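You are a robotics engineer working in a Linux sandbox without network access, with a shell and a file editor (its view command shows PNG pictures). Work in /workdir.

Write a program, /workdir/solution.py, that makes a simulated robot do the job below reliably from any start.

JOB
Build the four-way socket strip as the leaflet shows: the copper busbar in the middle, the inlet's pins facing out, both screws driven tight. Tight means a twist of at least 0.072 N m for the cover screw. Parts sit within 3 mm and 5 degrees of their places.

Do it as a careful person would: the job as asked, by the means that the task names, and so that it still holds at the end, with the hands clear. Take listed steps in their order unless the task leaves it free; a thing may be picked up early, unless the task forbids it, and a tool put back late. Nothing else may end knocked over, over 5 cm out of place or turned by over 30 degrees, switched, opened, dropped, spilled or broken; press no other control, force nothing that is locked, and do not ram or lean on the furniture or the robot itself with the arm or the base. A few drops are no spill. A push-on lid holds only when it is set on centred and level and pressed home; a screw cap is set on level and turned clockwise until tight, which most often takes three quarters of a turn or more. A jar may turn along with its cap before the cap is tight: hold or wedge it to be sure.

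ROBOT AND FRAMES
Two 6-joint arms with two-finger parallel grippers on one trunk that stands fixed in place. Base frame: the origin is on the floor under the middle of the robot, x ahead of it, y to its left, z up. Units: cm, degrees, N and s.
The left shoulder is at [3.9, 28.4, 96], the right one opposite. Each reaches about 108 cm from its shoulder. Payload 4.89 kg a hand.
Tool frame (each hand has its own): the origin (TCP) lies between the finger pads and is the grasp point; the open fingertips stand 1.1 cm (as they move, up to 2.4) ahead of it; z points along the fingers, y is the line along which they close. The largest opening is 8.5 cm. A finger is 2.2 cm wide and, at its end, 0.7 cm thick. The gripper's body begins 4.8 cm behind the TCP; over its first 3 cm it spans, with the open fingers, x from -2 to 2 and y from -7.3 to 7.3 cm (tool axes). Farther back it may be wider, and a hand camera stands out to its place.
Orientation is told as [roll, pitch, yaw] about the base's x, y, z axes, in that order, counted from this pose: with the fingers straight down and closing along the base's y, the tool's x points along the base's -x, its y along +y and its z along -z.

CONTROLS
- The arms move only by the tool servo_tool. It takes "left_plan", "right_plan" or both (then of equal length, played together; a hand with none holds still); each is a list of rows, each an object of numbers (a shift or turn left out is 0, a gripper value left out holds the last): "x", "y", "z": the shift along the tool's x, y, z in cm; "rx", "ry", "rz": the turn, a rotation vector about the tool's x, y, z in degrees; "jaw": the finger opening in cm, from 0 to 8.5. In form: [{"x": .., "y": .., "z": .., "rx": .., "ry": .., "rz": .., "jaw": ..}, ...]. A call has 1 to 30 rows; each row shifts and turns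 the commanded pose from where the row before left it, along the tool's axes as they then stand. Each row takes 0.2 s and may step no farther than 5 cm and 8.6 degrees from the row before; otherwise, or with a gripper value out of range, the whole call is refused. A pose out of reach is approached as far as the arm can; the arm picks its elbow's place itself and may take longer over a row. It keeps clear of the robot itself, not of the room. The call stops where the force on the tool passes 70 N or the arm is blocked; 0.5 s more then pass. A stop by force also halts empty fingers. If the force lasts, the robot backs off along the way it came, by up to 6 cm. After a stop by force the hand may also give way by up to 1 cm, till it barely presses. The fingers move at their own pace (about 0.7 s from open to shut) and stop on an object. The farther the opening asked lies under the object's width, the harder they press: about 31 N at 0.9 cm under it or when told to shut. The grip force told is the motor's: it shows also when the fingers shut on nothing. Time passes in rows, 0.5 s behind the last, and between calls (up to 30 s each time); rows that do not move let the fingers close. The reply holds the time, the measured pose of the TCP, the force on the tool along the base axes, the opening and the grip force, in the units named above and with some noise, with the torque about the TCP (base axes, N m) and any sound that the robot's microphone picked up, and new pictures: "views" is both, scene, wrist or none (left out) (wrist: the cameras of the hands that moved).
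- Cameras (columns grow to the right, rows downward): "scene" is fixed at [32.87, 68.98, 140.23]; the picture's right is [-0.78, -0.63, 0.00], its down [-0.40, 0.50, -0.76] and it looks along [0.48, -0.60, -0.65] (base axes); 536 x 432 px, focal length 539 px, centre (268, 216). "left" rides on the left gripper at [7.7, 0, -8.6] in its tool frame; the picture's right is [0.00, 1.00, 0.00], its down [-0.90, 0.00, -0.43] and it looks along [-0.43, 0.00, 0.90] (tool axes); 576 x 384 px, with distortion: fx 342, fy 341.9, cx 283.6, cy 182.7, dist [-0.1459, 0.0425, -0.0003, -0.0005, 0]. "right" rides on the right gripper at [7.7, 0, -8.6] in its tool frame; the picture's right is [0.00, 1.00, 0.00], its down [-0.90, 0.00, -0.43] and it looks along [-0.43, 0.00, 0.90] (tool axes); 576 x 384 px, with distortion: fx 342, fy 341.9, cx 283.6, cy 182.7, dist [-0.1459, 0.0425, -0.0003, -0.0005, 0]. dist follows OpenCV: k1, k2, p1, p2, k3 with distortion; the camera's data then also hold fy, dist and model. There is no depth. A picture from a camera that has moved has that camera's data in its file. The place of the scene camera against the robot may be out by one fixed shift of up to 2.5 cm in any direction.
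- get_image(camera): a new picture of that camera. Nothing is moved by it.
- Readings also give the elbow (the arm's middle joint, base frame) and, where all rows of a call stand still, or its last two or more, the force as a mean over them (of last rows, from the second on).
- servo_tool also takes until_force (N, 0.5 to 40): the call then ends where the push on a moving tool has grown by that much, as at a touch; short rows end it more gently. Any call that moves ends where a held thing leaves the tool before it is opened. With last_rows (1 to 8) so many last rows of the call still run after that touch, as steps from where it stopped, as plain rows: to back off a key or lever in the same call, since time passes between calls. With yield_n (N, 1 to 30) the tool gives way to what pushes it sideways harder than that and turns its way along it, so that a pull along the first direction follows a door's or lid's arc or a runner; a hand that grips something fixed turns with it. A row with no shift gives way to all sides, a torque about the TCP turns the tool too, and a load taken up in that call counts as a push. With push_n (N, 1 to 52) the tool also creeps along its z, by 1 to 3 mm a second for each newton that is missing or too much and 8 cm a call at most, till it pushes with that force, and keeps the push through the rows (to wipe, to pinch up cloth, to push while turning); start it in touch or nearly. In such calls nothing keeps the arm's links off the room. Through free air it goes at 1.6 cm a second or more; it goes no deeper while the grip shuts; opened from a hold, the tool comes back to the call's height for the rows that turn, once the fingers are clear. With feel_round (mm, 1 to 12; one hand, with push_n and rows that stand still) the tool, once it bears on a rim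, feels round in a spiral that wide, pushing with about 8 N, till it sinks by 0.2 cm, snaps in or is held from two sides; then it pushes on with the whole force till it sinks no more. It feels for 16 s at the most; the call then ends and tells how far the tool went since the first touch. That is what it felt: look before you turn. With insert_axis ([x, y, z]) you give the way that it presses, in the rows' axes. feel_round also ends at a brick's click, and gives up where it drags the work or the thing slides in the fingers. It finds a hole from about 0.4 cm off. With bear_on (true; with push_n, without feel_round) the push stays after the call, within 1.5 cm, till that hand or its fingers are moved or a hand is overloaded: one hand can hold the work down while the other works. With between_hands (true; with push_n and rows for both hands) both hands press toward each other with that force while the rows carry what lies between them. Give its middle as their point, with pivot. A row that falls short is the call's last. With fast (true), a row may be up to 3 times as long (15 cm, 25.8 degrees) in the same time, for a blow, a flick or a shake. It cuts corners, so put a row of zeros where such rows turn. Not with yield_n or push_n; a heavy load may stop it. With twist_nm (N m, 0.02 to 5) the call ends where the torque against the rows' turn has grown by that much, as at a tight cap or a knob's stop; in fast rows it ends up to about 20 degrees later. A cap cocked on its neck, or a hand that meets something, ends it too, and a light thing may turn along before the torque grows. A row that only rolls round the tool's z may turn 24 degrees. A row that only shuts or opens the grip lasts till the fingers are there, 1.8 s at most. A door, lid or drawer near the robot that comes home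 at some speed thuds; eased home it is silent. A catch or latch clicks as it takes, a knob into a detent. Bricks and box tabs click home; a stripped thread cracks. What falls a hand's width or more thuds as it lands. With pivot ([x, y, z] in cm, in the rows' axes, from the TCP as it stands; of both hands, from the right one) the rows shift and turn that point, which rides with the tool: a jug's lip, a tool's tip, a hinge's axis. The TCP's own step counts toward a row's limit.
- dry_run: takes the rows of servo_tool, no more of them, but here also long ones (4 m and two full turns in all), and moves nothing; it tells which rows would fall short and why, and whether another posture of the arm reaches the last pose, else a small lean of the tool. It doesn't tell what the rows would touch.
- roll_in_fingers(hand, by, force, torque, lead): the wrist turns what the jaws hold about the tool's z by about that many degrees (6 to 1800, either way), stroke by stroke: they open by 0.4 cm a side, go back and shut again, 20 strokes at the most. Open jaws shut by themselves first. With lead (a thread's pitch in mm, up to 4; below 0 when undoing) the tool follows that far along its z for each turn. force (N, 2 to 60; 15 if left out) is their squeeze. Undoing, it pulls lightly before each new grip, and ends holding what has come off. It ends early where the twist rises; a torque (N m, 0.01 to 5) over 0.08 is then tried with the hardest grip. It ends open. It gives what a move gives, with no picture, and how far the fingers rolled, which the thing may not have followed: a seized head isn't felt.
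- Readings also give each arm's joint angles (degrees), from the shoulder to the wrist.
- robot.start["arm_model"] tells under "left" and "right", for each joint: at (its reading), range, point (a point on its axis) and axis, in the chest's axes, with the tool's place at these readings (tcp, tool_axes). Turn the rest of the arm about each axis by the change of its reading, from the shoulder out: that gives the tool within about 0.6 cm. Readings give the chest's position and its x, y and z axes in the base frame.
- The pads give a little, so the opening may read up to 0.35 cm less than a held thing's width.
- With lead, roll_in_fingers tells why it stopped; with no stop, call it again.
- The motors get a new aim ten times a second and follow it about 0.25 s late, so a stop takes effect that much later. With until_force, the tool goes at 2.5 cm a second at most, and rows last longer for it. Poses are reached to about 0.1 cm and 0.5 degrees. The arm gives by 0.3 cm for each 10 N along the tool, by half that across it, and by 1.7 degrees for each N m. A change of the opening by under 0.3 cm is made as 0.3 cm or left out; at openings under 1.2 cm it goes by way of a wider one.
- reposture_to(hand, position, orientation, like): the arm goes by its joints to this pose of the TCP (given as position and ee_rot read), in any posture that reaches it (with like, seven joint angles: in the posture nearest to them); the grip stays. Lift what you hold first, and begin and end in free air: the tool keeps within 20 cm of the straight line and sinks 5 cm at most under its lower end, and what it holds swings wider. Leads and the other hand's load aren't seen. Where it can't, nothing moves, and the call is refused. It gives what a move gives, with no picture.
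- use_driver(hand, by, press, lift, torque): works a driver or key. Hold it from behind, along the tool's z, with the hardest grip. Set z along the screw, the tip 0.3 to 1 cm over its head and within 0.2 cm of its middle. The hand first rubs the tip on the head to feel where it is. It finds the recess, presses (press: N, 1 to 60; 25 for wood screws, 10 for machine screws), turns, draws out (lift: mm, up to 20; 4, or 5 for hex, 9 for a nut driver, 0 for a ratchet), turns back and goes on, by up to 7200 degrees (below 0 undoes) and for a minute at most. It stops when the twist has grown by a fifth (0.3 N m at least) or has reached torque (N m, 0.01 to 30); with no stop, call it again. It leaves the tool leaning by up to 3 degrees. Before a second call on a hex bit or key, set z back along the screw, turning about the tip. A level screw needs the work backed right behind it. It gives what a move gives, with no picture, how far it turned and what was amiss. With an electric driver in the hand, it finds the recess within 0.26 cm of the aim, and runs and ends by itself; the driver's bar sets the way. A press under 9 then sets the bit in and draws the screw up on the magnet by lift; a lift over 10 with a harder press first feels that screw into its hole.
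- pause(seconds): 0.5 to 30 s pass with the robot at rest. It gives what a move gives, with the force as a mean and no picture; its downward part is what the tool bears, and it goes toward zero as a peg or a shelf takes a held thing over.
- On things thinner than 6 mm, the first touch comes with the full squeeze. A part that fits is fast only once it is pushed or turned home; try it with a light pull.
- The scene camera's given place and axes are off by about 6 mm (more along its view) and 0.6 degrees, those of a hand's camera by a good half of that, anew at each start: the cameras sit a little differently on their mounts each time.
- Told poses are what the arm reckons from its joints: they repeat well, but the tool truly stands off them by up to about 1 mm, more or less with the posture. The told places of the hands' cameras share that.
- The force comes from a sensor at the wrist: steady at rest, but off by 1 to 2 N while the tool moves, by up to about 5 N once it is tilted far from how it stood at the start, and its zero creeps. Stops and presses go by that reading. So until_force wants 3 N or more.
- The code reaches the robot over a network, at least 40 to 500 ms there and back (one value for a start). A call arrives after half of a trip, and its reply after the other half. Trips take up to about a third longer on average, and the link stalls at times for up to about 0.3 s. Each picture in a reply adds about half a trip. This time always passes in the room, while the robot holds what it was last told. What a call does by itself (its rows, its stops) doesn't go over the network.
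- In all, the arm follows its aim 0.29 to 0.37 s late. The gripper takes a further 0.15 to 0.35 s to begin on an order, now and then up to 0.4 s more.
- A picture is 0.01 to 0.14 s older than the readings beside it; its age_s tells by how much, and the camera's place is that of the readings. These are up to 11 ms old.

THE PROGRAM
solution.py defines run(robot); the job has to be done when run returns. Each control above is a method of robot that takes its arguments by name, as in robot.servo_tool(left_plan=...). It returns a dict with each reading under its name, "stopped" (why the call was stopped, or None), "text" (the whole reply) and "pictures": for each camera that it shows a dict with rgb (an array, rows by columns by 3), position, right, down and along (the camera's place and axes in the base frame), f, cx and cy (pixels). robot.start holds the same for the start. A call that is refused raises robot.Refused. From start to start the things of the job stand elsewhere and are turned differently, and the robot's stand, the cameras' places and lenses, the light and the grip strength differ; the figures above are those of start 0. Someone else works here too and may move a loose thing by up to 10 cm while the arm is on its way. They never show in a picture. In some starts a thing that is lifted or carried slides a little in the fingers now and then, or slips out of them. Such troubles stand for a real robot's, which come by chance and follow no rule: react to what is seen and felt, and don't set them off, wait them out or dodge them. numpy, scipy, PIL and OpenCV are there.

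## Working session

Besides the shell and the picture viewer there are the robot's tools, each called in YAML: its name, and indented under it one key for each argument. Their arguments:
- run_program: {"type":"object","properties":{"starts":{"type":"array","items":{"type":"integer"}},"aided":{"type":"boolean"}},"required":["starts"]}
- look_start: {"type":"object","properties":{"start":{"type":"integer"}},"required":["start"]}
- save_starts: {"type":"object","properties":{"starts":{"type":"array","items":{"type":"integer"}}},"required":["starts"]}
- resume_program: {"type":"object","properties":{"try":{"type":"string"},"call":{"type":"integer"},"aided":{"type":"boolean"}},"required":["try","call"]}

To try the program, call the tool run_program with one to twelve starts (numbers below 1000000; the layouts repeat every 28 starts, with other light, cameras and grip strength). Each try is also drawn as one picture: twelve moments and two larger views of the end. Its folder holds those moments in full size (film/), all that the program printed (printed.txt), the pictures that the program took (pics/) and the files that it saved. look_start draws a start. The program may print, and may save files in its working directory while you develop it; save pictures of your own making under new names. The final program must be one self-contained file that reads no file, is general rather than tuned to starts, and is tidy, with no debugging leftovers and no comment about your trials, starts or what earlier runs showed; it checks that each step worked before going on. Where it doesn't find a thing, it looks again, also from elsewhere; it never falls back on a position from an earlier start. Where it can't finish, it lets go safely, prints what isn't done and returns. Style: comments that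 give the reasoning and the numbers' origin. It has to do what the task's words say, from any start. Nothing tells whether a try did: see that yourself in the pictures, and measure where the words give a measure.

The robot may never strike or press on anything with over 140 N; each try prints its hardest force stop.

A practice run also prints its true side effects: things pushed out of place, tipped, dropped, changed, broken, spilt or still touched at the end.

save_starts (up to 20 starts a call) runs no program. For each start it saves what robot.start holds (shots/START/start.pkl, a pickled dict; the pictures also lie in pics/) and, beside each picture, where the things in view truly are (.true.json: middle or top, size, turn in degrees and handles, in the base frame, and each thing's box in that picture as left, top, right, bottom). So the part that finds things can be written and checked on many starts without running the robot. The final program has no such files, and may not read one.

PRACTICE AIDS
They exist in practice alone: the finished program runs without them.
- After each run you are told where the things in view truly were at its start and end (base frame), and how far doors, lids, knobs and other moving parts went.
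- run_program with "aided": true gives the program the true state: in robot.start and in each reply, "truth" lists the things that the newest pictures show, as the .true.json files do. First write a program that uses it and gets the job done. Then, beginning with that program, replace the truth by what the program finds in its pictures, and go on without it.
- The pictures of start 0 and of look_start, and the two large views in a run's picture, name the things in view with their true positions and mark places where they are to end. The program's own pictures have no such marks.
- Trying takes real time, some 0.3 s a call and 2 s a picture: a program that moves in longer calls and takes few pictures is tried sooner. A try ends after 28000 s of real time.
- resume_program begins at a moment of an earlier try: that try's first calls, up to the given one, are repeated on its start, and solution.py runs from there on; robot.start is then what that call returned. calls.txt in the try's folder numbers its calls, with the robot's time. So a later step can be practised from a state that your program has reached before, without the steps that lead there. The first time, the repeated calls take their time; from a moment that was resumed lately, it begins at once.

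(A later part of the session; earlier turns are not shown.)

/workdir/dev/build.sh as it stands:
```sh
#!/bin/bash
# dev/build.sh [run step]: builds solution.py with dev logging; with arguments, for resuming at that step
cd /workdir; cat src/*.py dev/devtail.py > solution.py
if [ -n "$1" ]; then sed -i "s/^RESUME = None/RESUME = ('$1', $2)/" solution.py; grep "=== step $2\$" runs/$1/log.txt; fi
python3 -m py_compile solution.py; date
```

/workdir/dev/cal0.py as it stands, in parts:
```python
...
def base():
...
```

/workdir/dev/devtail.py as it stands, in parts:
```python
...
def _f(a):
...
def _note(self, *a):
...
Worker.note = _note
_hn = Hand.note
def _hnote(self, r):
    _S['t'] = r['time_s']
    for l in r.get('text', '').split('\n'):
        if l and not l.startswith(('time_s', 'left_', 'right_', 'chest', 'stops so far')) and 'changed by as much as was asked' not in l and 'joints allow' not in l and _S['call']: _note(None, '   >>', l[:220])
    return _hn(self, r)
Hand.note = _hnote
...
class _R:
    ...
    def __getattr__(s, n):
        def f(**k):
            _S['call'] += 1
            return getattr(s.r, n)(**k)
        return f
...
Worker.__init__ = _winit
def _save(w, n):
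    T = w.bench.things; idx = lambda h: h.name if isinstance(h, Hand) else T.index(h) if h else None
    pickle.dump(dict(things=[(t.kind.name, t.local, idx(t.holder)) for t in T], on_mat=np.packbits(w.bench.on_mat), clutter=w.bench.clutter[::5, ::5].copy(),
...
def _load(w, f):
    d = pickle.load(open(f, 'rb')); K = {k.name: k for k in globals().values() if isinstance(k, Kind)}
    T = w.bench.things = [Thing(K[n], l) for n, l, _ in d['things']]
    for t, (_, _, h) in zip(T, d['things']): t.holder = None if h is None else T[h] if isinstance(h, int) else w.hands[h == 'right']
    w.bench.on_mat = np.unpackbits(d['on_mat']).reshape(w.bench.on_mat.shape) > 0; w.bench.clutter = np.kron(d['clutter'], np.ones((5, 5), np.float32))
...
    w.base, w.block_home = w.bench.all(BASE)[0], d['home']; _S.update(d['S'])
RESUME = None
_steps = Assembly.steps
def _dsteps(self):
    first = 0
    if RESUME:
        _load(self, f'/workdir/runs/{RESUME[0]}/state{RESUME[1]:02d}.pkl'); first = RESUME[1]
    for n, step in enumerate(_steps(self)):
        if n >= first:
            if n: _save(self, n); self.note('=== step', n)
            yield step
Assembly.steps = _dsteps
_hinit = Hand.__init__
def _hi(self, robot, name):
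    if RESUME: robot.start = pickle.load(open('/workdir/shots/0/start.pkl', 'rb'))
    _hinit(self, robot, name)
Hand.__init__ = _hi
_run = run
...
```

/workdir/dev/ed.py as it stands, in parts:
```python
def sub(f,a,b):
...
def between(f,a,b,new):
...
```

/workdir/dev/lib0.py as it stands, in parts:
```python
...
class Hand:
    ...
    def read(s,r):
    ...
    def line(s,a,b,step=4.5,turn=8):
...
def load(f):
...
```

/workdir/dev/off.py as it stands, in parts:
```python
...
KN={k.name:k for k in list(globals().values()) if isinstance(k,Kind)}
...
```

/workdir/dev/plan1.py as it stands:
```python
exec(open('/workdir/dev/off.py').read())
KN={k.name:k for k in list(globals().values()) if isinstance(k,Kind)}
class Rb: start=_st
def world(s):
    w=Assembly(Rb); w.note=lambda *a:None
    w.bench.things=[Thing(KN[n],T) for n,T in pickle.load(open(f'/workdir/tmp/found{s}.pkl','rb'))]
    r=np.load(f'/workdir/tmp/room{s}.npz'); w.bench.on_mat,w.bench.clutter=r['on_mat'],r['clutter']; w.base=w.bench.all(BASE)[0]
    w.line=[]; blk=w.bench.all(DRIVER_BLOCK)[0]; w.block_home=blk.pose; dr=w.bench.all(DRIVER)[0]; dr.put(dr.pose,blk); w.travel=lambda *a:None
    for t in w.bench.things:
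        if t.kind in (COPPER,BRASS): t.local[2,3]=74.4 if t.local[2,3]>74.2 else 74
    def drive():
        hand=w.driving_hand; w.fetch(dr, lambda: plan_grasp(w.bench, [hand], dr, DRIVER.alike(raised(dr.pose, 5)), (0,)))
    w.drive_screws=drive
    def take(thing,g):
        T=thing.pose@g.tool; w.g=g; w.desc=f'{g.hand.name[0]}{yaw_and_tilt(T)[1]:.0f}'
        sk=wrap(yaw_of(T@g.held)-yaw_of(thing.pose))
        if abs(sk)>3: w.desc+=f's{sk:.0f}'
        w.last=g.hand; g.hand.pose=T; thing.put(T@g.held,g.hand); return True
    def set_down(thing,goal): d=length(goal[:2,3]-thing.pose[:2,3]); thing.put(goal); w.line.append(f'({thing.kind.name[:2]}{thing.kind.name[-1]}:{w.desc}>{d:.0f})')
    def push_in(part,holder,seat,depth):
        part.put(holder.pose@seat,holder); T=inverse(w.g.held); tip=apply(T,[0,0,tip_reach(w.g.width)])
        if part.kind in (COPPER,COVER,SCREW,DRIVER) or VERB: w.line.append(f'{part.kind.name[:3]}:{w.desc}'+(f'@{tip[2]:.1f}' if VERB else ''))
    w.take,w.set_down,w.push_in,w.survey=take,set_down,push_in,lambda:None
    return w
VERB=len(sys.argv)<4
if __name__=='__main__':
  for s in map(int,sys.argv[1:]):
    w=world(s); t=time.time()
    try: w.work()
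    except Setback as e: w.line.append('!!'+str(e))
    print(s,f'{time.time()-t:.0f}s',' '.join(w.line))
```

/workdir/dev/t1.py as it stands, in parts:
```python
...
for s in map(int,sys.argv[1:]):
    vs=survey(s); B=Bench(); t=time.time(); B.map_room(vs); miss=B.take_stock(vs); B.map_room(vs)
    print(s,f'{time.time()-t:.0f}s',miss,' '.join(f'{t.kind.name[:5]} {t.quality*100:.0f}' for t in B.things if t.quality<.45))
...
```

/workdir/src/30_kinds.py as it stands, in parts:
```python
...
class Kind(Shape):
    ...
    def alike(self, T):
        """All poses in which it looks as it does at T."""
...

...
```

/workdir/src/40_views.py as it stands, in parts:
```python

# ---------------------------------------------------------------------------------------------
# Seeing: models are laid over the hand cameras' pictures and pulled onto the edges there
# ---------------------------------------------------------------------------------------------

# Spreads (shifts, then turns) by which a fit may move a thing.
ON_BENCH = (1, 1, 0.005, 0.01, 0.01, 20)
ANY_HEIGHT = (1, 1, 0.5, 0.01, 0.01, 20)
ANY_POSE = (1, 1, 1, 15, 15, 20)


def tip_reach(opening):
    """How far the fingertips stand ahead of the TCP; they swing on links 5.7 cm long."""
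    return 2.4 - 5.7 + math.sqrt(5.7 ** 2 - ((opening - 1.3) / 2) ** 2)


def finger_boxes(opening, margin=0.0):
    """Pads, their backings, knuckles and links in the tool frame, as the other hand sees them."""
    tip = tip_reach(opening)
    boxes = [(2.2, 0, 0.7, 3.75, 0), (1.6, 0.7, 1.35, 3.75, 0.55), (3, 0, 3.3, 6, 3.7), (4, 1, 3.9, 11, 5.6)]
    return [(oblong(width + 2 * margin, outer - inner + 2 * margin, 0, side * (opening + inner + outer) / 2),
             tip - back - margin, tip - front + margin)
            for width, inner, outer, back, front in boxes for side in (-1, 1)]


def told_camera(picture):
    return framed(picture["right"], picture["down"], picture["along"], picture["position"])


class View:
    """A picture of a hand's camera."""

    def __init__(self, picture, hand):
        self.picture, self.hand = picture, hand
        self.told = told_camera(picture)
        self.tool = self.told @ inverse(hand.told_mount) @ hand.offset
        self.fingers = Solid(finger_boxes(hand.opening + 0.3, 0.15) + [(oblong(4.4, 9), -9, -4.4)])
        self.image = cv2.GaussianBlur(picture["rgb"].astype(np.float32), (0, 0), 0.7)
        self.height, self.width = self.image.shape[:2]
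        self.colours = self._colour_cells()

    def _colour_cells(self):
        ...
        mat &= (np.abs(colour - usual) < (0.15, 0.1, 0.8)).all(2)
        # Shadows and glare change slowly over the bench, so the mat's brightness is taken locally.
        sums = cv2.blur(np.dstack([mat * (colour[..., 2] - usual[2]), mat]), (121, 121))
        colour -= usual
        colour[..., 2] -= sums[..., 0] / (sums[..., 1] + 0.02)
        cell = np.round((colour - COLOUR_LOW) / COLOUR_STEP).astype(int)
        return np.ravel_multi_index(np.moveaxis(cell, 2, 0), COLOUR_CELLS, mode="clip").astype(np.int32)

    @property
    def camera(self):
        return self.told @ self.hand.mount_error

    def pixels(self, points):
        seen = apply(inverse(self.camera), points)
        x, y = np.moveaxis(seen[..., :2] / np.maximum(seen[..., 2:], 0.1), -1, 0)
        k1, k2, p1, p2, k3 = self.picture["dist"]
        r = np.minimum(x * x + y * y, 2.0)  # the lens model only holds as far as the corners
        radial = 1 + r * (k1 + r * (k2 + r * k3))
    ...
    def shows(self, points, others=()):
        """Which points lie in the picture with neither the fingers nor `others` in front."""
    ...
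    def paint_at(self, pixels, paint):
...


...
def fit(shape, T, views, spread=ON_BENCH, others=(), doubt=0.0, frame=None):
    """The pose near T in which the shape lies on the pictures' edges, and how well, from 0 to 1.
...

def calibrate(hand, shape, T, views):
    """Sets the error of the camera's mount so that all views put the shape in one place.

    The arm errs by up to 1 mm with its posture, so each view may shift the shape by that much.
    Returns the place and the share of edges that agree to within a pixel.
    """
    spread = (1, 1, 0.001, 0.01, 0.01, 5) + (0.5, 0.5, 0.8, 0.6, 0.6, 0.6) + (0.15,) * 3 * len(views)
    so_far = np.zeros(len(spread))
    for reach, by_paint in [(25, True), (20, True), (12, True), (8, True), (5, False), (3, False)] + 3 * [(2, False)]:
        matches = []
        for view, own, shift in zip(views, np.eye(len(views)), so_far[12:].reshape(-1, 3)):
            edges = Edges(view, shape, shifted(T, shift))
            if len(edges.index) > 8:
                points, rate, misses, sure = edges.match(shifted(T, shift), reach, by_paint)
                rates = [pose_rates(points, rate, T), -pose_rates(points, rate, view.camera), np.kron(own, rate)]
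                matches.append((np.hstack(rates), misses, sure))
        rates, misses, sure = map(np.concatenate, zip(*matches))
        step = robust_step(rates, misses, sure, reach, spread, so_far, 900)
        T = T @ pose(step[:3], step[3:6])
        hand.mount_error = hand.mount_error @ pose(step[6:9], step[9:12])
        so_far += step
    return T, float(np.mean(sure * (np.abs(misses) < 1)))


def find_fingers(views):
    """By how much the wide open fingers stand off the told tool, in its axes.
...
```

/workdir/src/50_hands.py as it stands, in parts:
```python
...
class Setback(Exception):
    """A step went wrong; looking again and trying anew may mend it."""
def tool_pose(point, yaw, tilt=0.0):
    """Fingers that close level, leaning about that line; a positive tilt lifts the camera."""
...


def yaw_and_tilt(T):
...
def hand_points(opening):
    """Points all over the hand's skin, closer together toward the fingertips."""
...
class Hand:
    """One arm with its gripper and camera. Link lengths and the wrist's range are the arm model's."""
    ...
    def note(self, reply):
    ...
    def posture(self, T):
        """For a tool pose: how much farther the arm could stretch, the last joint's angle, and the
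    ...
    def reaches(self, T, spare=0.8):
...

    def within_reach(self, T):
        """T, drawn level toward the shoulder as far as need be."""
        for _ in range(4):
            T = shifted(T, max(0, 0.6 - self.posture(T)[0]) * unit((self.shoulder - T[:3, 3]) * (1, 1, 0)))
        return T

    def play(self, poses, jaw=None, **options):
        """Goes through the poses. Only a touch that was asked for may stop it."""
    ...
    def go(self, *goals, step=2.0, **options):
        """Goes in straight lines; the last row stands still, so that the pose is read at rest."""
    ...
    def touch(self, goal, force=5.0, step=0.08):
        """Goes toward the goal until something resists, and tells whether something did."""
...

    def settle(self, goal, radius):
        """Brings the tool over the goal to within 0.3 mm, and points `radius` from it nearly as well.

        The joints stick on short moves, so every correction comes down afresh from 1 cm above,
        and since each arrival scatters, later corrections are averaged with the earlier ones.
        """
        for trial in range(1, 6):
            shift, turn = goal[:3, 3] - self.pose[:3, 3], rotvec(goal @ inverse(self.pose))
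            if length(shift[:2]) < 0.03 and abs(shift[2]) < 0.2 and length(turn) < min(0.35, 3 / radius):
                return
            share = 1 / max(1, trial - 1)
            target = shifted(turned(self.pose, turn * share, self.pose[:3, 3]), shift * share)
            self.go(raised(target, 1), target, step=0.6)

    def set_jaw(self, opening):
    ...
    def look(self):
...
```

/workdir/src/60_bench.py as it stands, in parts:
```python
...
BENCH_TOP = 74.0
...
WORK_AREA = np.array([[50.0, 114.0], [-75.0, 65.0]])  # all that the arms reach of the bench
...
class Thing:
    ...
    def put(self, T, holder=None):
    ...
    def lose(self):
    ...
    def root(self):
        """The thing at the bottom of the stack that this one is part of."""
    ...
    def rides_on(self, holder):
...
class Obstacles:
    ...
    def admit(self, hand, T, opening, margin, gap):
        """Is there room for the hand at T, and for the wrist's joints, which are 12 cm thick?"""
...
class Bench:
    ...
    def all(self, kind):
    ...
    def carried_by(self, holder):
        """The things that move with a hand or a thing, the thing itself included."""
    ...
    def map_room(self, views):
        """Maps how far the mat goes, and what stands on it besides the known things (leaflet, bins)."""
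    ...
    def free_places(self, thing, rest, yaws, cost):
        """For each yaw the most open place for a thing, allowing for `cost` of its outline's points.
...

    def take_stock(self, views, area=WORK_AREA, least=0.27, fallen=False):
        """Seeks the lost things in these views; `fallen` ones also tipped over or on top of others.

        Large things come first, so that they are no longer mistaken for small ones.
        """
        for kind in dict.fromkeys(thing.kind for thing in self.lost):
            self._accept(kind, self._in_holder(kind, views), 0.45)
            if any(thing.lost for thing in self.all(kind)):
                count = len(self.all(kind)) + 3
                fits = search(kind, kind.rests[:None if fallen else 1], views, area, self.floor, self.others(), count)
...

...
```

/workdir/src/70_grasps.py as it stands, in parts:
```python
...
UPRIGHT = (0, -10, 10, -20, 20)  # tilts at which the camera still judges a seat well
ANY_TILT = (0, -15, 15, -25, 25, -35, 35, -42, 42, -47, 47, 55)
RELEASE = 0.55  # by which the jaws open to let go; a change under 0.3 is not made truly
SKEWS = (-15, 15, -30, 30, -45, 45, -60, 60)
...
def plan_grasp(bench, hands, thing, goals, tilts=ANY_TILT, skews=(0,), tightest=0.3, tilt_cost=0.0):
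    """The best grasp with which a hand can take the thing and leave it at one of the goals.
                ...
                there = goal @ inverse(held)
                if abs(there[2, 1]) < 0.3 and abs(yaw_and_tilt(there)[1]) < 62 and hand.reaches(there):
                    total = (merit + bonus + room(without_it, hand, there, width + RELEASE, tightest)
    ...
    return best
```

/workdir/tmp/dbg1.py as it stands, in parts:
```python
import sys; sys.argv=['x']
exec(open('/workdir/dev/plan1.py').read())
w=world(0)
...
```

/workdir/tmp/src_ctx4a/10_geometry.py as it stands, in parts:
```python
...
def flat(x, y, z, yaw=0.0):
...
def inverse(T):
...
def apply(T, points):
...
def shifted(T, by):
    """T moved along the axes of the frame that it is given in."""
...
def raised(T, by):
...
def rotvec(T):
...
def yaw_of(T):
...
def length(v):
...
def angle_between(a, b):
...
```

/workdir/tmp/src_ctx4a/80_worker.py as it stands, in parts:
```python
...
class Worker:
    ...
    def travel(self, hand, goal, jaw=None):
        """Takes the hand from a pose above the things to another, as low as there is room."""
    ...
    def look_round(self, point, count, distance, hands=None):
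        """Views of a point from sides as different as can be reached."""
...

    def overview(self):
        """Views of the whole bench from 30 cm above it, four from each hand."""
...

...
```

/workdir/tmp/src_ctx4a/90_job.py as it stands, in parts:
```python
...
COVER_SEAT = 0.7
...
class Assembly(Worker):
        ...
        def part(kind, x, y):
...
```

```bash
cd /workdir && export OMP_NUM_THREADS=1 OPENBLAS_NUM_THREADS=1 && python3 - <<'EOF'
exec(open('/workdir/dev/ed.py').read())
sub('src/40_views.py','''def calibrate(hand''','''def tabs_in_place(T, views):
    """The inlet's pose, turned round if its brass tabs show at the other end of its top."""
    def shine(T):
        tabs = apply(T, [corners.mean(0) for corners in INLET.corners[1:]])
        return sum(view.paint_at(view.pixels(tabs), PAINT_NUMBER["brass"]) @ view.shows(tabs) for view in views)

    return max(T, T @ flat(0, 0, 0, 180), key=shine) if T[2, 2] > 0.9 else T


def calibrate(hand''')
sub('src/50_hands.py','''    def settle(self''','''    def lower(self, goal, beyond, step=0.1):
        """Goes down to the goal and a little beyond, slowly at the end, unless something resists."""
        return self.touch(raised(goal, 1.0), 8, 0.5) or self.touch(raised(goal, -beyond), 5, step)

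    def rise(self, by):
        self.go(raised(self.pose, 0.6 * by), self.within_reach(raised(self.pose, by)), step=0.9)

    def settle(self''')
sub('src/50_hands.py','''    def within_reach(self''','''    def can_work_at(self, T):
        """Is it in reach, with the jaws level and the wrist well above the bench?"""
        return abs(T[2, 1]) < 0.3 and abs(yaw_and_tilt(T)[1]) < 62 and self.reaches(T)

    def within_reach(self''')
sub('src/70_grasps.py',"if abs(there[2, 1]) < 0.3 and abs(yaw_and_tilt(there)[1]) < 62 and hand.reaches(there):","if hand.can_work_at(there):")
sub('src/60_bench.py','''    def take_stock(self''','''    def review(self, views):
        """Gives up as lost what these views should show plainly but don't."""
        for thing in self.things:
            others = self.others(thing)
            near = [view for view in views
                    if length(view.camera[:3, 3] - thing.middle) < 35 and view.shows(thing.middle[None], others)[0]]
            if not thing.holder and len(near) > 1 and fit(thing.kind, thing.pose, near, ON_BENCH, others, 0.5)[1] < 0.15:
                thing.lose()

    def take_stock(self''')
between('src/80_worker.py','    def overview(self):',None,'''    def overview(self, aside=0):
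        """Views of the whole bench from 30 cm above it, four from each hand."""
        views = []
        for hand in self.hands:
            outer, inner = (36, 10) if hand.side > 0 else (-44, -16)
            for x, y, tilt in ((61, outer, 0), (61, inner, 0), (81, inner, -6), (81, outer, -6)):
                T = tool_pose((x - abs(aside) / 3, y + aside, BENCH_TOP + 30), -aside, tilt)
                self.travel(hand, hand.within_reach(T), None if self.bench.carried_by(hand) else 8.5)
                views.append(hand.look())
        return views

    def look_for(self, things, least):
        """Seeks each thing from close by, around the place where it was last."""
        for thing in things:
            thing.lose()
            middle = np.r_[np.clip(thing.middle[:2], *WORK_AREA.T), BENCH_TOP]
            views = self.look_round(middle, 3, 22 + thing.kind.radius / 2)
            self.bench.review(views)
            area = middle[:2, None] + np.array([-1, 1]) * (13 + thing.kind.radius)
            self.bench.take_stock(views, area, least, fallen=True)
            self.note("looked for", thing.kind.name, least, thing.lost or (_f(thing.quality), _f(thing.pose)), [t.kind.name for t in self.bench.lost])  # DEV

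    def search_bench(self):
        """Seeks the lost things all over the bench, from other places each time."""
        for aside in (0, 10, -10):
            sought = self.bench.lost
            if sought:
                self.bench.take_stock(self.overview(aside), fallen=True)
                self.look_for([thing for thing in sought if not thing.lost], 0.3)
        self.bench.stock = [thing for thing in self.bench.stock if not (thing.lost and thing.kind in (RACK, SCREW_BLOCK))]
        if self.bench.lost:
            raise Setback(f"the {self.bench.lost[0].kind.name} is nowhere to be seen")

    def find_lost(self):
        self.look_for(self.bench.lost, 0.42)
        self.search_bench()

    def confirm(self, thing, views):
        """Corrects a thing's pose by these views, and tells whether it still is about where it was."""
        kind, before, others = thing.kind, thing.pose, self.bench.others(thing)
        fits = [fit(kind, before, views, ON_BENCH, others, doubt) for doubt in (0, 0.7)]
        T, quality = max(fits, key=lambda found: found[1] - 0.1 * length((found[0] - before)[:3, 3]))
        self.note("confirm", kind.name, quality, inverse(before) @ T, *[f[1] for f in fits])  # DEV
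        if quality < 0.3:
            thing.lose()
            self.find_lost()
            return False
        thing.put(tabs_in_place(T, views) if kind is INLET else T)
        return length((T - before)[:3, 3]) < 0.8 and length(rotvec(inverse(before) @ thing.pose)) < 12

    def take(self, thing, grasp):
        """Picks a thing up, unless a last look shows it elsewhere. Tells whether it did."""
        hand = grasp.hand
        self.travel(hand, hand.within_reach(raised(thing.pose @ grasp.tool, 7)), jaw=grasp.opening)
        if not self.confirm(thing.root, [hand.look()]):
            return False
        target = thing.pose @ grasp.tool
        on_mat = apply(target, hand_points(round(grasp.width, 1)))[:, 2].min() < BENCH_TOP + 0.1
        hand.go(raised(target, 4.5))
        hand.lower(target, *((0.3, 0.1) if on_mat else (0, 0.2)))
        if hand.pose[2, 3] > target[2, 3] + 0.25:
            thing.root.lose()
            raise Setback(f"the fingers met something on the way to the {thing.kind.name}")
        hand.set_jaw(0)
        # The jaws centre and square the thing; its other offsets stay as they were on the bench.
        miss = target[:3, :3].T @ ((target - hand.pose)[:3, 3] * (1, 1, not on_mat))
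        thing.put(hand.pose @ pose(miss * (1, 0, 1)) @ grasp.held, hand)
        self.note("gripped", thing.kind.name, hand.opening, grasp.width, inverse(hand.pose) @ target)  # DEV
        hand.rise(9 if thing.kind is DRIVER else 4.5)
        if not max(0.08, grasp.width - 0.35) < hand.opening < grasp.width + 0.5:
            raise Setback(f"the {thing.kind.name} is not in the jaws as it should be")
        return True

    def fetch(self, thing, plan, hands):
        """Gets a thing into one of these hands with a grasp made by `plan`, moving it first if none suits."""
        for _ in range(7):
            grasp = plan()
            self.note("plan", thing.kind.name, grasp)  # DEV
            if not grasp:
                self.bring_near(thing.root, plan, hands)
            elif self.take(thing, grasp):
                return grasp
        raise Setback(f"the {thing.kind.name} could not be taken")

    def measure_held(self, thing, view):
        """Finds how a thing sits in the jaws. They fix it across the pads, but it may have slid."""
        others, start = self.bench.others(thing), view.tool @ thing.local
        frame = view.tool @ pose((0, 0, tip_reach(thing.holder.opening) - 0.5))
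        T, quality = fit(thing.kind, start, [view], (0.1, 0.02, 0.01, 0.03, 0.05, 0.1), others, frame=frame)
        slid, better = fit(thing.kind, start, [view], (0.5, 0.02, 0.5, 0.1, 10, 0.1), others, 0.6, frame)
        self.note("held", thing.kind.name, quality, inverse(frame) @ T @ inverse(start) @ frame, better, inverse(frame) @ slid @ inverse(start) @ frame)  # DEV
        if better > max(quality + 0.2, 0.45):
            T, quality = slid, better
        if quality > 0.4:
            thing.local = inverse(view.tool) @ T

    def let_go(self, thing, T, holder=None):
        hand = thing.holder
        hand.set_jaw(hand.opening + RELEASE)
        thing.put(T, holder)
        hand.rise(7)

    def set_down(self, thing, goal):
        hand, target = thing.holder, goal @ inverse(thing.local)
        self.travel(hand, hand.within_reach(raised(target, 4.5)))
        hand.lower(target, 0.8)
        self.note("set down", hand.pose[2, 3] - target[2, 3])  # DEV
        self.let_go(thing, goal)

    def open_places(self, thing, rest, hands):
        """Places for a thing with room around it, within easy reach of these hands if possible."""
        def beyond_reach(points):
            return 0.5 * sum(np.maximum(length(points.mean(2) - hand.shoulder[:2]) - 84, 0) for hand in hands)

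        return [T for _, T in self.bench.free_places(thing, rest, range(0, 360, 30), beyond_reach)]

    def put_aside(self, thing):
        """Sets a held thing down on the bench in any way that it can lie."""
        hand, obstacles = thing.holder, self.bench.obstacles(*self.bench.carried_by(thing))
        for rest in thing.kind.rests:
            for goal in sum(map(thing.kind.alike, self.open_places(thing, rest, [hand])), []):
                there = goal @ inverse(thing.local)
                if hand.can_work_at(there) and obstacles.admit(hand, raised(there, 0.5), hand.opening + RELEASE, 0.3, 0):
                    return self.set_down(thing, goal)
        raise Setback(f"there is no place to put the {thing.kind.name} down")

    def move(self, thing, goals):
        """Carries a thing to one of these poses on the bench; tells whether any grasp allows that."""
        for skews in ((0,), SKEWS) if goals else ():
            grasp = plan_grasp(self.bench, self.hands, thing, goals, ANY_TILT, skews)
            if grasp:
                self.note("move", thing.kind.name, grasp)  # DEV
                tips_over = angle_between(thing.pose[2, :3], grasp.goal[2, :3]) > 30
                if self.take(thing, grasp):
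                    self.set_down(thing, grasp.goal)
                    if tips_over:
                        self.look_for([thing], 0.3)
                        self.search_bench()
                return True
        return False

    def bring_near(self, thing, plan, hands):
        """Moves a thing that is too far, hemmed in or tipped over to where `plan` finds a grasp.

        Failing that, it is turned onto a side, from which it may be stood up, or at least brought nearer.
        """
        def suits(goal):
            before = thing.pose
            thing.put(goal)
            grasp = plan()
            thing.put(before)
            return grasp is not None

        usual, *tipped = [self.open_places(thing, rest, hands) for rest in thing.kind.rests]
        if not any(self.move(thing, sum(map(thing.kind.alike, goals), [])) for goals in [filter(suits, usual), *tipped]):
            raise Setback(f"no hand can take the {thing.kind.name} where it lies")
''')
open('/workdir/src/90_job.py','w').write('''

# ---------------------------------------------------------------------------------------------
# The job
# ---------------------------------------------------------------------------------------------

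# Seats in the base. Within a step of the leaflet, the parts that need the fingers beside them
# go in before their neighbours.
BUSBAR_SEATS = [(4.8, -1.4), (4.8, 1.4), (4.8, 0)]  # brass, brass, copper
SMALL_SEATS = {SURGE_BLOCK: (-12.2, 1.3), CUTOUT: (-12.2, -1.3), LENS: (-6.2, -1.7), INLET: (-15, 0), ROCKER: (-9.2, 0)}


class Seat(NamedTuple):
    holder: Thing
    local: np.ndarray  # the part's pose in its holder
    depth: float  # how much higher the part stands when it bears on the rim

    @property
    def pose(self):
        return self.holder.pose @ self.local

    def holds(self, part):
        """Is the part here, with no corner of it left up on the rim?"""
        misses = [apply(part.pose, part.kind.hull) - apply(T, part.kind.hull) for T in part.kind.alike(self.pose)]
        return any(length(miss[:, :2]).max() < 1 and miss[:, 2].max() < 0.6 * self.depth for miss in misses)


class Assembly(Worker):
    def __init__(self, robot):
        super().__init__(robot)
        self.base, self.cover, self.driver, self.block = (self.bench.all(kind)[0]
                                                          for kind in (BASE, COVER, DRIVER, DRIVER_BLOCK))
        self.block_home = None

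    def survey(self):
        """Finds everything, and the error of each hand's camera from views of the base."""
        views = self.overview()
        self.bench.map_room(views)
        self.bench.take_stock(views)
        if self.base.lost:
            self.search_bench()
        self.bench.map_room(views)
        for hand in self.hands[::-1]:
            point = min((apply(self.base.pose, (x, 0, 1)) for x in (-8, 0, 8)), key=lambda p: length(p - hand.shoulder))
            close = self.look_round(point, 6, 21, [hand])
            T, agreement = calibrate(hand, BASE, self.base.pose, close)
            hand.set_offset(find_fingers(close))
            self.note("calibrated", hand.name, agreement, hand.mount_error, T, hand.offset)  # DEV
            views += close
        for thing in self.bench.stock:
            thing.lose()
        self.bench.take_stock(views)
        self.note("missing", [thing.kind.name for thing in self.bench.lost])  # DEV
        self.search_bench()
        self.bench.map_room(views)
        self.block_home = self.block.pose

    def aim_at(self, part, seat):
        """Measures the held part and what takes it in one picture, so that the arm's errors cancel."""
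        view = part.holder.look()
        self.measure_held(part, view)
        return self.confirm(seat.holder.root, [view])

    def push_in(self, part, seat):
        """Lowers the held part into its seat, and lets go."""
        hand, depth = part.holder, seat.depth

        def goal(height=0.0):
            return raised(seat.pose @ inverse(part.local), height)

        def is_home():
            return hand.pose[2, 3] - goal()[2, 3] < 0.6 * min(depth, 0.5)

        for _ in range(3):
            if part.kind is COVER:  # it would hide the base
                aside = 6.5 * seat.pose[:3, 1] * np.sign(-seat.pose[0, 1])
                self.travel(hand, hand.within_reach(shifted(goal(4.5), aside)))
            else:
                self.travel(hand, hand.within_reach(goal(depth + 4)))
            if not self.aim_at(part, seat):
                continue
            if not hand.reaches(goal(), 0.2):
                break
            hand.go(hand.within_reach(goal(depth + 4)), goal(depth + 1.6))
            hand.go(goal(depth + 0.6), step=0.6)
            if part.kind is not COVER and not self.aim_at(part, seat):
                continue
            hand.settle(goal(depth + 0.6), part.kind.radius)
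            self.note("settled", inverse(goal(depth + 0.6)) @ hand.pose)  # DEV
            hand.touch(raised(hand.pose, -depth - 0.6 - 0.4 * (part.kind is not SCREW)))
            self.note("touch gap", hand.pose[2, 3] - goal()[2, 3], inverse(goal()) @ hand.pose, hand.force)  # DEV
            if part.kind is SCREW: hand.look()  # DEV
            if not is_home():
                hand.play([hand.pose] * 3, push_n=10, feel_round=3, insert_axis=[*map(float, -hand.pose[2, :3])])
                hand.touch(raised(hand.pose, -depth))
                self.note("felt", hand.pose[2, 3] - goal()[2, 3], inverse(goal()) @ hand.pose, hand.force)  # DEV
            if is_home():
                return self.let_go(part, seat.pose)
            hand.rise(2)
        raise Setback(f"the {part.kind.name} does not go into its seat")

    def inspect(self, part, seat):
        """Measures from three sides how the part has come to sit."""
        views = self.look_round(part.middle, 3, 18 + part.kind.radius / 3)
        if part.kind is not COVER:
            self.confirm(seat.holder.root, views)
        fits = [fit(part.kind, seat.pose, views, ANY_POSE, self.bench.others(part), doubt) for doubt in (0, 0.7)]
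        T, quality = max(fits, key=lambda found: found[1])
        if part.kind is COVER and quality > 0.3:  # the base is hidden now, but has gone along with it
            self.base.put(flat(*T[:2, 3], BENCH_TOP, yaw_of(T)))
        part.put(tabs_in_place(T, views) if part.kind is INLET else T)
        self.note("inspect", part.kind.name, quality, inverse(seat.pose) @ T, seat.holds(part), *[f[1] for f in fits])  # DEV
        if quality < 0.25 or not seat.holds(part):
            part.lose()
            raise Setback(f"the {part.kind.name} does not sit as it should")

    def fit_part(self, part, seat, tilts=UPRIGHT):
        def plan():
            return plan_grasp(self.bench, self.hands, part, part.kind.alike(seat.pose), tilts, tightest=0, tilt_cost=0.02)

        if not seat.holds(part):
            grasp = self.fetch(part, plan, self.hands)
            seat = seat._replace(local=min(part.kind.alike(seat.local),
                                           key=lambda T: length(rotvec(inverse(grasp.goal) @ seat.holder.pose @ T))))
            self.push_in(part, seat)
            self.inspect(part, seat)
        part.put(min(part.kind.alike(seat.pose), key=lambda T: length(rotvec(inverse(T) @ part.pose))), seat.holder)

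    @property
    def driving_hand(self):
        return min(self.hands, key=lambda hand: length(hand.shoulder - self.block_home[:3, 3]))

    def place_base(self):
        """Shifts the base, if need be, so that the screwdriver's hand reaches both screws upright."""
        def beyond_reach(points):
            return np.maximum(length(points - self.driving_hand.shoulder[:2]).max(-1) - 87, 0)

        for _ in range(4):
            if beyond_reach(apply(self.base.pose, [(x, 0, 0) for x in SCREW_HOLES])[:, :2]) < 1:
                return
            yaws = yaw_of(self.base.pose) + np.arange(-30, 31, 15)
            places = self.bench.free_places(self.base, np.eye(4), yaws, beyond_reach)
            if not self.move(self.base, [T for merit, T in places if merit > places[0][0] - 0.3]):
                break
        raise Setback("there is no place for the base within the screwdriver's reach")

    def fit_cover(self):
        self.place_base()
        self.fit_part(self.cover, Seat(self.base, pose((0, 0, COVER_SEAT)), 0.5))
        self.base.kind = STRIP
        self.bench.stock = [thing for thing in self.bench.stock if not thing.rides_on(self.base)]

    def drive(self, screw):
        driver, hand = self.driver, self.driving_hand

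        def plan():
            return plan_grasp(self.bench, [hand], driver, DRIVER.alike(raised(driver.pose, 5)), (0,))

        def goal(height):
            poses = [flat(*apply(screw.pose, (0, 0, SCREW_LENGTH + height)), yaw) @ inverse(driver.local) for yaw in range(0, 360, 15)]
            return min(poses, key=lambda T: abs(hand.posture(T)[1]))

        if driver.holder is not hand:
            self.put_driver_back()
            self.fetch(driver, plan, [hand])
        self.travel(hand, goal(3))
        view = hand.look()
        self.measure_held(driver, view)
        self.confirm(self.base, [view])
        T, quality = fit(SCREW, screw.pose, [view], (0.03, 0.03, 1, 0.01, 0.01, 0.01), self.bench.others(screw), 0.6)
        self.note("screw", quality, inverse(self.base.pose) @ T)  # DEV
        hand.go(goal(0.7), step=0.5)
        hand.settle(goal(0.7), 10)
        hand.look()  # DEV
        for _ in range(3):
            reply = hand.note(self.robot.use_driver(hand=hand.name, by=3600, press=10, lift=4, torque=0.1))
            self.note("drove", inverse(goal(0)) @ hand.pose, reply["stopped"], {k: v for k, v in reply.items() if not k.startswith(("left", "right", "chest", "text", "pic", "truth"))})  # DEV
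            if reply["stopped"]:
                break
        hand.rise(3)
        hand.look()  # DEV

    def put_driver_back(self):
        seat = Seat(self.block, pose((0, 0, BLOCK_FLOOR)), BLOCK_TOP - BLOCK_FLOOR)
        hand = self.driver.holder
        if isinstance(hand, Hand):
            local = min((seat.local @ flat(0, 0, 0, yaw) for yaw in range(0, 360, 15)),
                        key=lambda T: abs(hand.posture(self.block.pose @ T @ inverse(self.driver.local))[1]))
            seat = seat._replace(local=local)
            self.push_in(self.driver, seat)
            self.inspect(self.driver, seat)
            self.driver.put(seat.pose, self.block)
        elif not self.driver.holder:
            self.fit_part(self.driver, seat, (45, 55, -45, -55))

    def tidy_up(self):
        self.put_driver_back()
        for _ in range(3):
            if length((self.block.pose - self.block_home)[:2, 3]) < 2.5:
                return
            self.move(self.block, [shifted(self.block_home @ flat(0, 0, 0, yaw + turn), -short * X)
                                   for yaw in (0,) for turn in (0, -10, 10) for short in (0, 1.5)])
        raise Setback("the screwdriver's block cannot be put back")

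    def steps(self):
        """What is to be done and how, in the leaflet's order."""
        def fitting(part, holder, place, depth, **options):
            return (f"fitting the {part.kind.name}",
                    lambda: self.fit_part(part, Seat(holder, pose(place), depth), **options))

        stock = self.bench.all
        in_base = [*zip(stock(BRASS) + stock(COPPER), BUSBAR_SEATS), *zip(stock(INSERT), ((x, 0) for x in SOCKETS))]
        return [
            ("finding the parts", self.survey),
            *(fitting(part, self.base, (*place, POCKET_FLOOR), 0.7) for part, place in in_base),
            *(fitting(part, insert, (0, 0, RECESS_FLOOR), 0.3) for part, insert in zip(stock(SHUTTER), stock(INSERT))),
            *(fitting(stock(kind)[0], self.base, (*place, POCKET_FLOOR), 0.7) for kind, place in SMALL_SEATS.items()),
            ("fitting the cover", self.fit_cover),
            *(fitting(screw, self.base, (x, 0, STRIP_TOP - 0.6), 0.6, tilts=(60, 55))
              for screw, x in zip(stock(SCREW), SCREW_HOLES)),
            *(("driving the screw", functools.partial(self.drive, screw)) for screw in stock(SCREW)),
            ("putting the screwdriver back", self.tidy_up)]

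    def free_hands(self):
        """Backs out of whatever went wrong and puts down what the hands still hold."""
        for hand in self.hands:
            if hand.is_out and hand.pose[2, 3] < BENCH_TOP + 25:
                hand.rise(5)
            for thing in [thing for thing in self.bench.stock if thing.holder is hand]:
                hand.set_jaw(0)
                if hand.opening > 0.08 and thing is self.driver:
                    self.put_driver_back()
                    continue
                if hand.opening > 0.08:
                    self.put_aside(thing)
                thing.lose()

    def attempt(self, step):
        """Carries a step out, with a few fresh starts. Returns the last setback if it never worked."""
        last = None
        for _ in range(5):
            try:
                if last:
                    self.free_hands()
                    self.find_lost()
                step()
                return None
            except Setback as setback:
                self.note("SETBACK", setback)  # DEV
                last = setback
        return last

    def work(self):
        steps = self.steps()
        for number, (_, step) in enumerate(steps):
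            setback = self.attempt(step)
            if setback:
                print(f"Giving up, since {setback}. Not done: {', '.join(name for name, _ in steps[number:])}.")
                break
        for finish in [self.free_hands] + [functools.partial(self.travel, hand, hand.park) for hand in self.hands]:
            try:
                finish()
            except Setback as setback:
                print(f"The hands are not clear, since {setback}.")


def run(robot):
    Assembly(robot).work()
''')
sub('src/50_hands.py','''    @property
    def is_out''','''    def set_offset(self, shift):
        self.offset = self.offset @ pose(shift)
        self.pose = self.pose @ pose(shift)

    @property
    def is_out''')
between('dev/devtail.py','def _save(w, n):','_hinit = ','''def _save(w, n):
    T = w._all; idx = lambda h: h.name if isinstance(h, Hand) else T.index(h) if h else None
    pickle.dump(dict(things=[(t.kind.name, t.local, idx(t.holder), t.lost, t in w.bench.stock) for t in T], on_mat=np.packbits(w.bench.on_mat), clutter=w.bench.clutter[::5, ::5].copy(),
        hands=[(h.told_mount, h.mount_error, h.offset, h.pose, h.opening) for h in w.hands], home=w.block_home, S={k: v for k, v in _S.items() if k != 'w'}), open(f'state{n:02d}.pkl', 'wb'))
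def _load(w, f):
    d = pickle.load(open(f, 'rb')); K = {k.name: k for k in globals().values() if isinstance(k, Kind)}; T = w._all
    for t, (n, l, h, lost, _) in zip(T, d['things']): t.kind, t.local, t.lost, t.holder = K[n], l, lost, None if h is None else T[h] if isinstance(h, int) else w.hands[h == 'right']
    w.bench.stock = [t for t, x in zip(T, d['things']) if x[4]]
    w.bench.on_mat = np.unpackbits(d['on_mat']).reshape(w.bench.on_mat.shape) > 0; w.bench.clutter = np.kron(d['clutter'], np.ones((5, 5), np.float32))
    for h, x in zip(w.hands, d['hands']): h.told_mount, h.mount_error, h.offset, h.pose, h.opening = x
    w.block_home = d['home']; _S.update(d['S'])
RESUME = None
STOP = 99
_steps = Assembly.steps
def _dsteps(self):
    first = 0; self._all = list(self.bench.stock); steps = _steps(self)
    if RESUME:
        _load(self, f'/workdir/runs/{RESUME[0]}/state{RESUME[1]:02d}.pkl'); first = RESUME[1]
    def wrap_(n, name, step):
        done = []
        def f():
            if n and not done: _save(self, n); self.note('=== step', n); done.append(1)
            step()
        return name, f
    return [wrap_(n, *s) for n, s in enumerate(steps) if first <= n < STOP]
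Assembly.steps = _dsteps
''')
sub('dev/devtail.py',"""    _S['t'] = r['time_s']
""","""    _S['t'] = r['time_s']
    for t in r.get('truth') or ():
        if t['name'] not in _SEEN: _SEEN.add(t['name']); _note(None, 'TRUTH', {k: v for k, v in t.items() if k != 'box'})
""")
sub('dev/devtail.py',"_hn = Hand.note\n","_hn = Hand.note; _SEEN = set()\n")
sub('dev/devtail.py',"""            return getattr(s.r, n)(**k)""","""            return getattr(s.r, n)(**k)""")
sub('dev/build.sh','''python3 -m py_compile''','''if [ -n "$3" ]; then sed -i "s/^STOP = 99/STOP = $3/" solution.py; fi
python3 -m py_compile''')
open('/workdir/dev/plan1.py','w').write('''exec(open('/workdir/dev/off.py').read())
class Rb: start=_st; Refused=KeyError
def world(s):
    w=Assembly(Rb); w.note=lambda *a:None
    for n,T in pickle.load(open(f'/workdir/tmp/found{s}.pkl','rb')): next(t for t in w.bench.all(KN[n]) if t.lost).put(T)
    r=np.load(f'/workdir/tmp/room{s}.npz'); w.bench.on_mat,w.bench.clutter=r['on_mat'],r['clutter']
    w.line=[]; w.block_home=w.block.pose; dr=w.driver; dr.put(dr.pose,w.block); w.travel=lambda *a:None
    def drive(screw):
        hand=w.driving_hand
        if dr.holder is not hand: w.fetch(dr, lambda: plan_grasp(w.bench, [hand], dr, DRIVER.alike(raised(dr.pose, 5)), (0,)),[hand])
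    w.drive=drive
    def take(thing,g):
        T=thing.pose@g.tool; w.g=g; w.desc=f'{g.hand.name[0]}{yaw_and_tilt(T)[1]:.0f}'
        sk=length(rotvec(inverse(T@g.held)@thing.pose))
        if abs(sk)>3: w.desc+=f's{sk:.0f}'
        w.last=g.hand; g.hand.pose=T; thing.put(T@g.held,g.hand); return True
    def set_down(thing,goal): d=length(goal[:2,3]-thing.pose[:2,3]); thing.put(goal); w.line.append(f'({thing.kind.name[:2]}{thing.kind.name[-1]}:{w.desc}>{d:.0f})')
    def push_in(part,seat):
        part.put(seat.pose); T=inverse(w.g.held); tip=apply(T,[0,0,tip_reach(w.g.width)])
        if part.kind in (COVER,SCREW) or VERB: w.line.append(f'{part.kind.name[:3]}:{w.desc}'+(f'@{tip[2]:.1f}' if VERB else ''))
    def attempt(step): step()
    w.take,w.set_down,w.push_in,w.survey,w.attempt=take,set_down,push_in,lambda:None,attempt
    w.inspect=w.look_for=w.free_hands=lambda *a:None
    return w
VERB=len(sys.argv)<4
if __name__=='__main__':
  for s in map(int,sys.argv[1:]):
    w=world(s); t=time.time()
    try: w.work()
    except Setback as e: w.line.append('!!'+str(e))
    print(s,f'{time.time()-t:.0f}s',' '.join(w.line),flush=True)
''')
sub('dev/t1.py',"miss=B.take_stock(vs);","B.take_stock(vs); miss=[t.kind.name for t in B.lost];")
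EOF
timeout 500 sh -c 'python3 dev/t1.py 0 9 16 19 & python3 dev/t1.py 3 6 17 20; wait; python3 dev/plan1.py 0 9 16 19 & python3 dev/plan1.py 3 6 17 20; wait'
```

```text
3 21s [] 
6 25s ['screwdriver'] 
17 25s ['screwdriver'] coppe 45
20 21s [] 
0 23s ['screwdriver'] 
9 23s [] 
16 26s ['screwdriver'] 
19 24s [] 
3 27s cov:r-0 (scw:r-0>27) scr:r55 (scw:r0>36) scr:r55
0 45s (shr:r-25s30>40) (bae:r-0>12) cov:l0 (scw:l-25>16) scr:r55 (scw:r-15>21) scr:r55 !!no hand can take the screwdriver's block where it lies
6 27s (bae:r-0>10) cov:r-20 (scw:r-15>54) scr:r55 (scw:r-35s30>41) scr:r55 !!no hand can take the screwdriver's block where it lies
9 19s cov:r0 !!no hand can take the screw where it lies
17 43s (cor:l-47s30>47) (int:l-15>28) cov:r0 (scw:r-25>45) scr:l55 scr:r55 !!no hand can take the screwdriver's block where it lies
16 44s cov:r-10 scr:r55 !!no hand can take the screw where it lies
20 34s (int:l35>32) (shr:r-0>27) (bae:l0>18) (cor:r-35>11) cov:l0 (scw:r-42s45>37) scr:l55 (scw:r-25>42) scr:l55 (sck:r25>7) (sck:r25>7)
19 29s cov:r-0 !!no hand can take the screw where it lies
```

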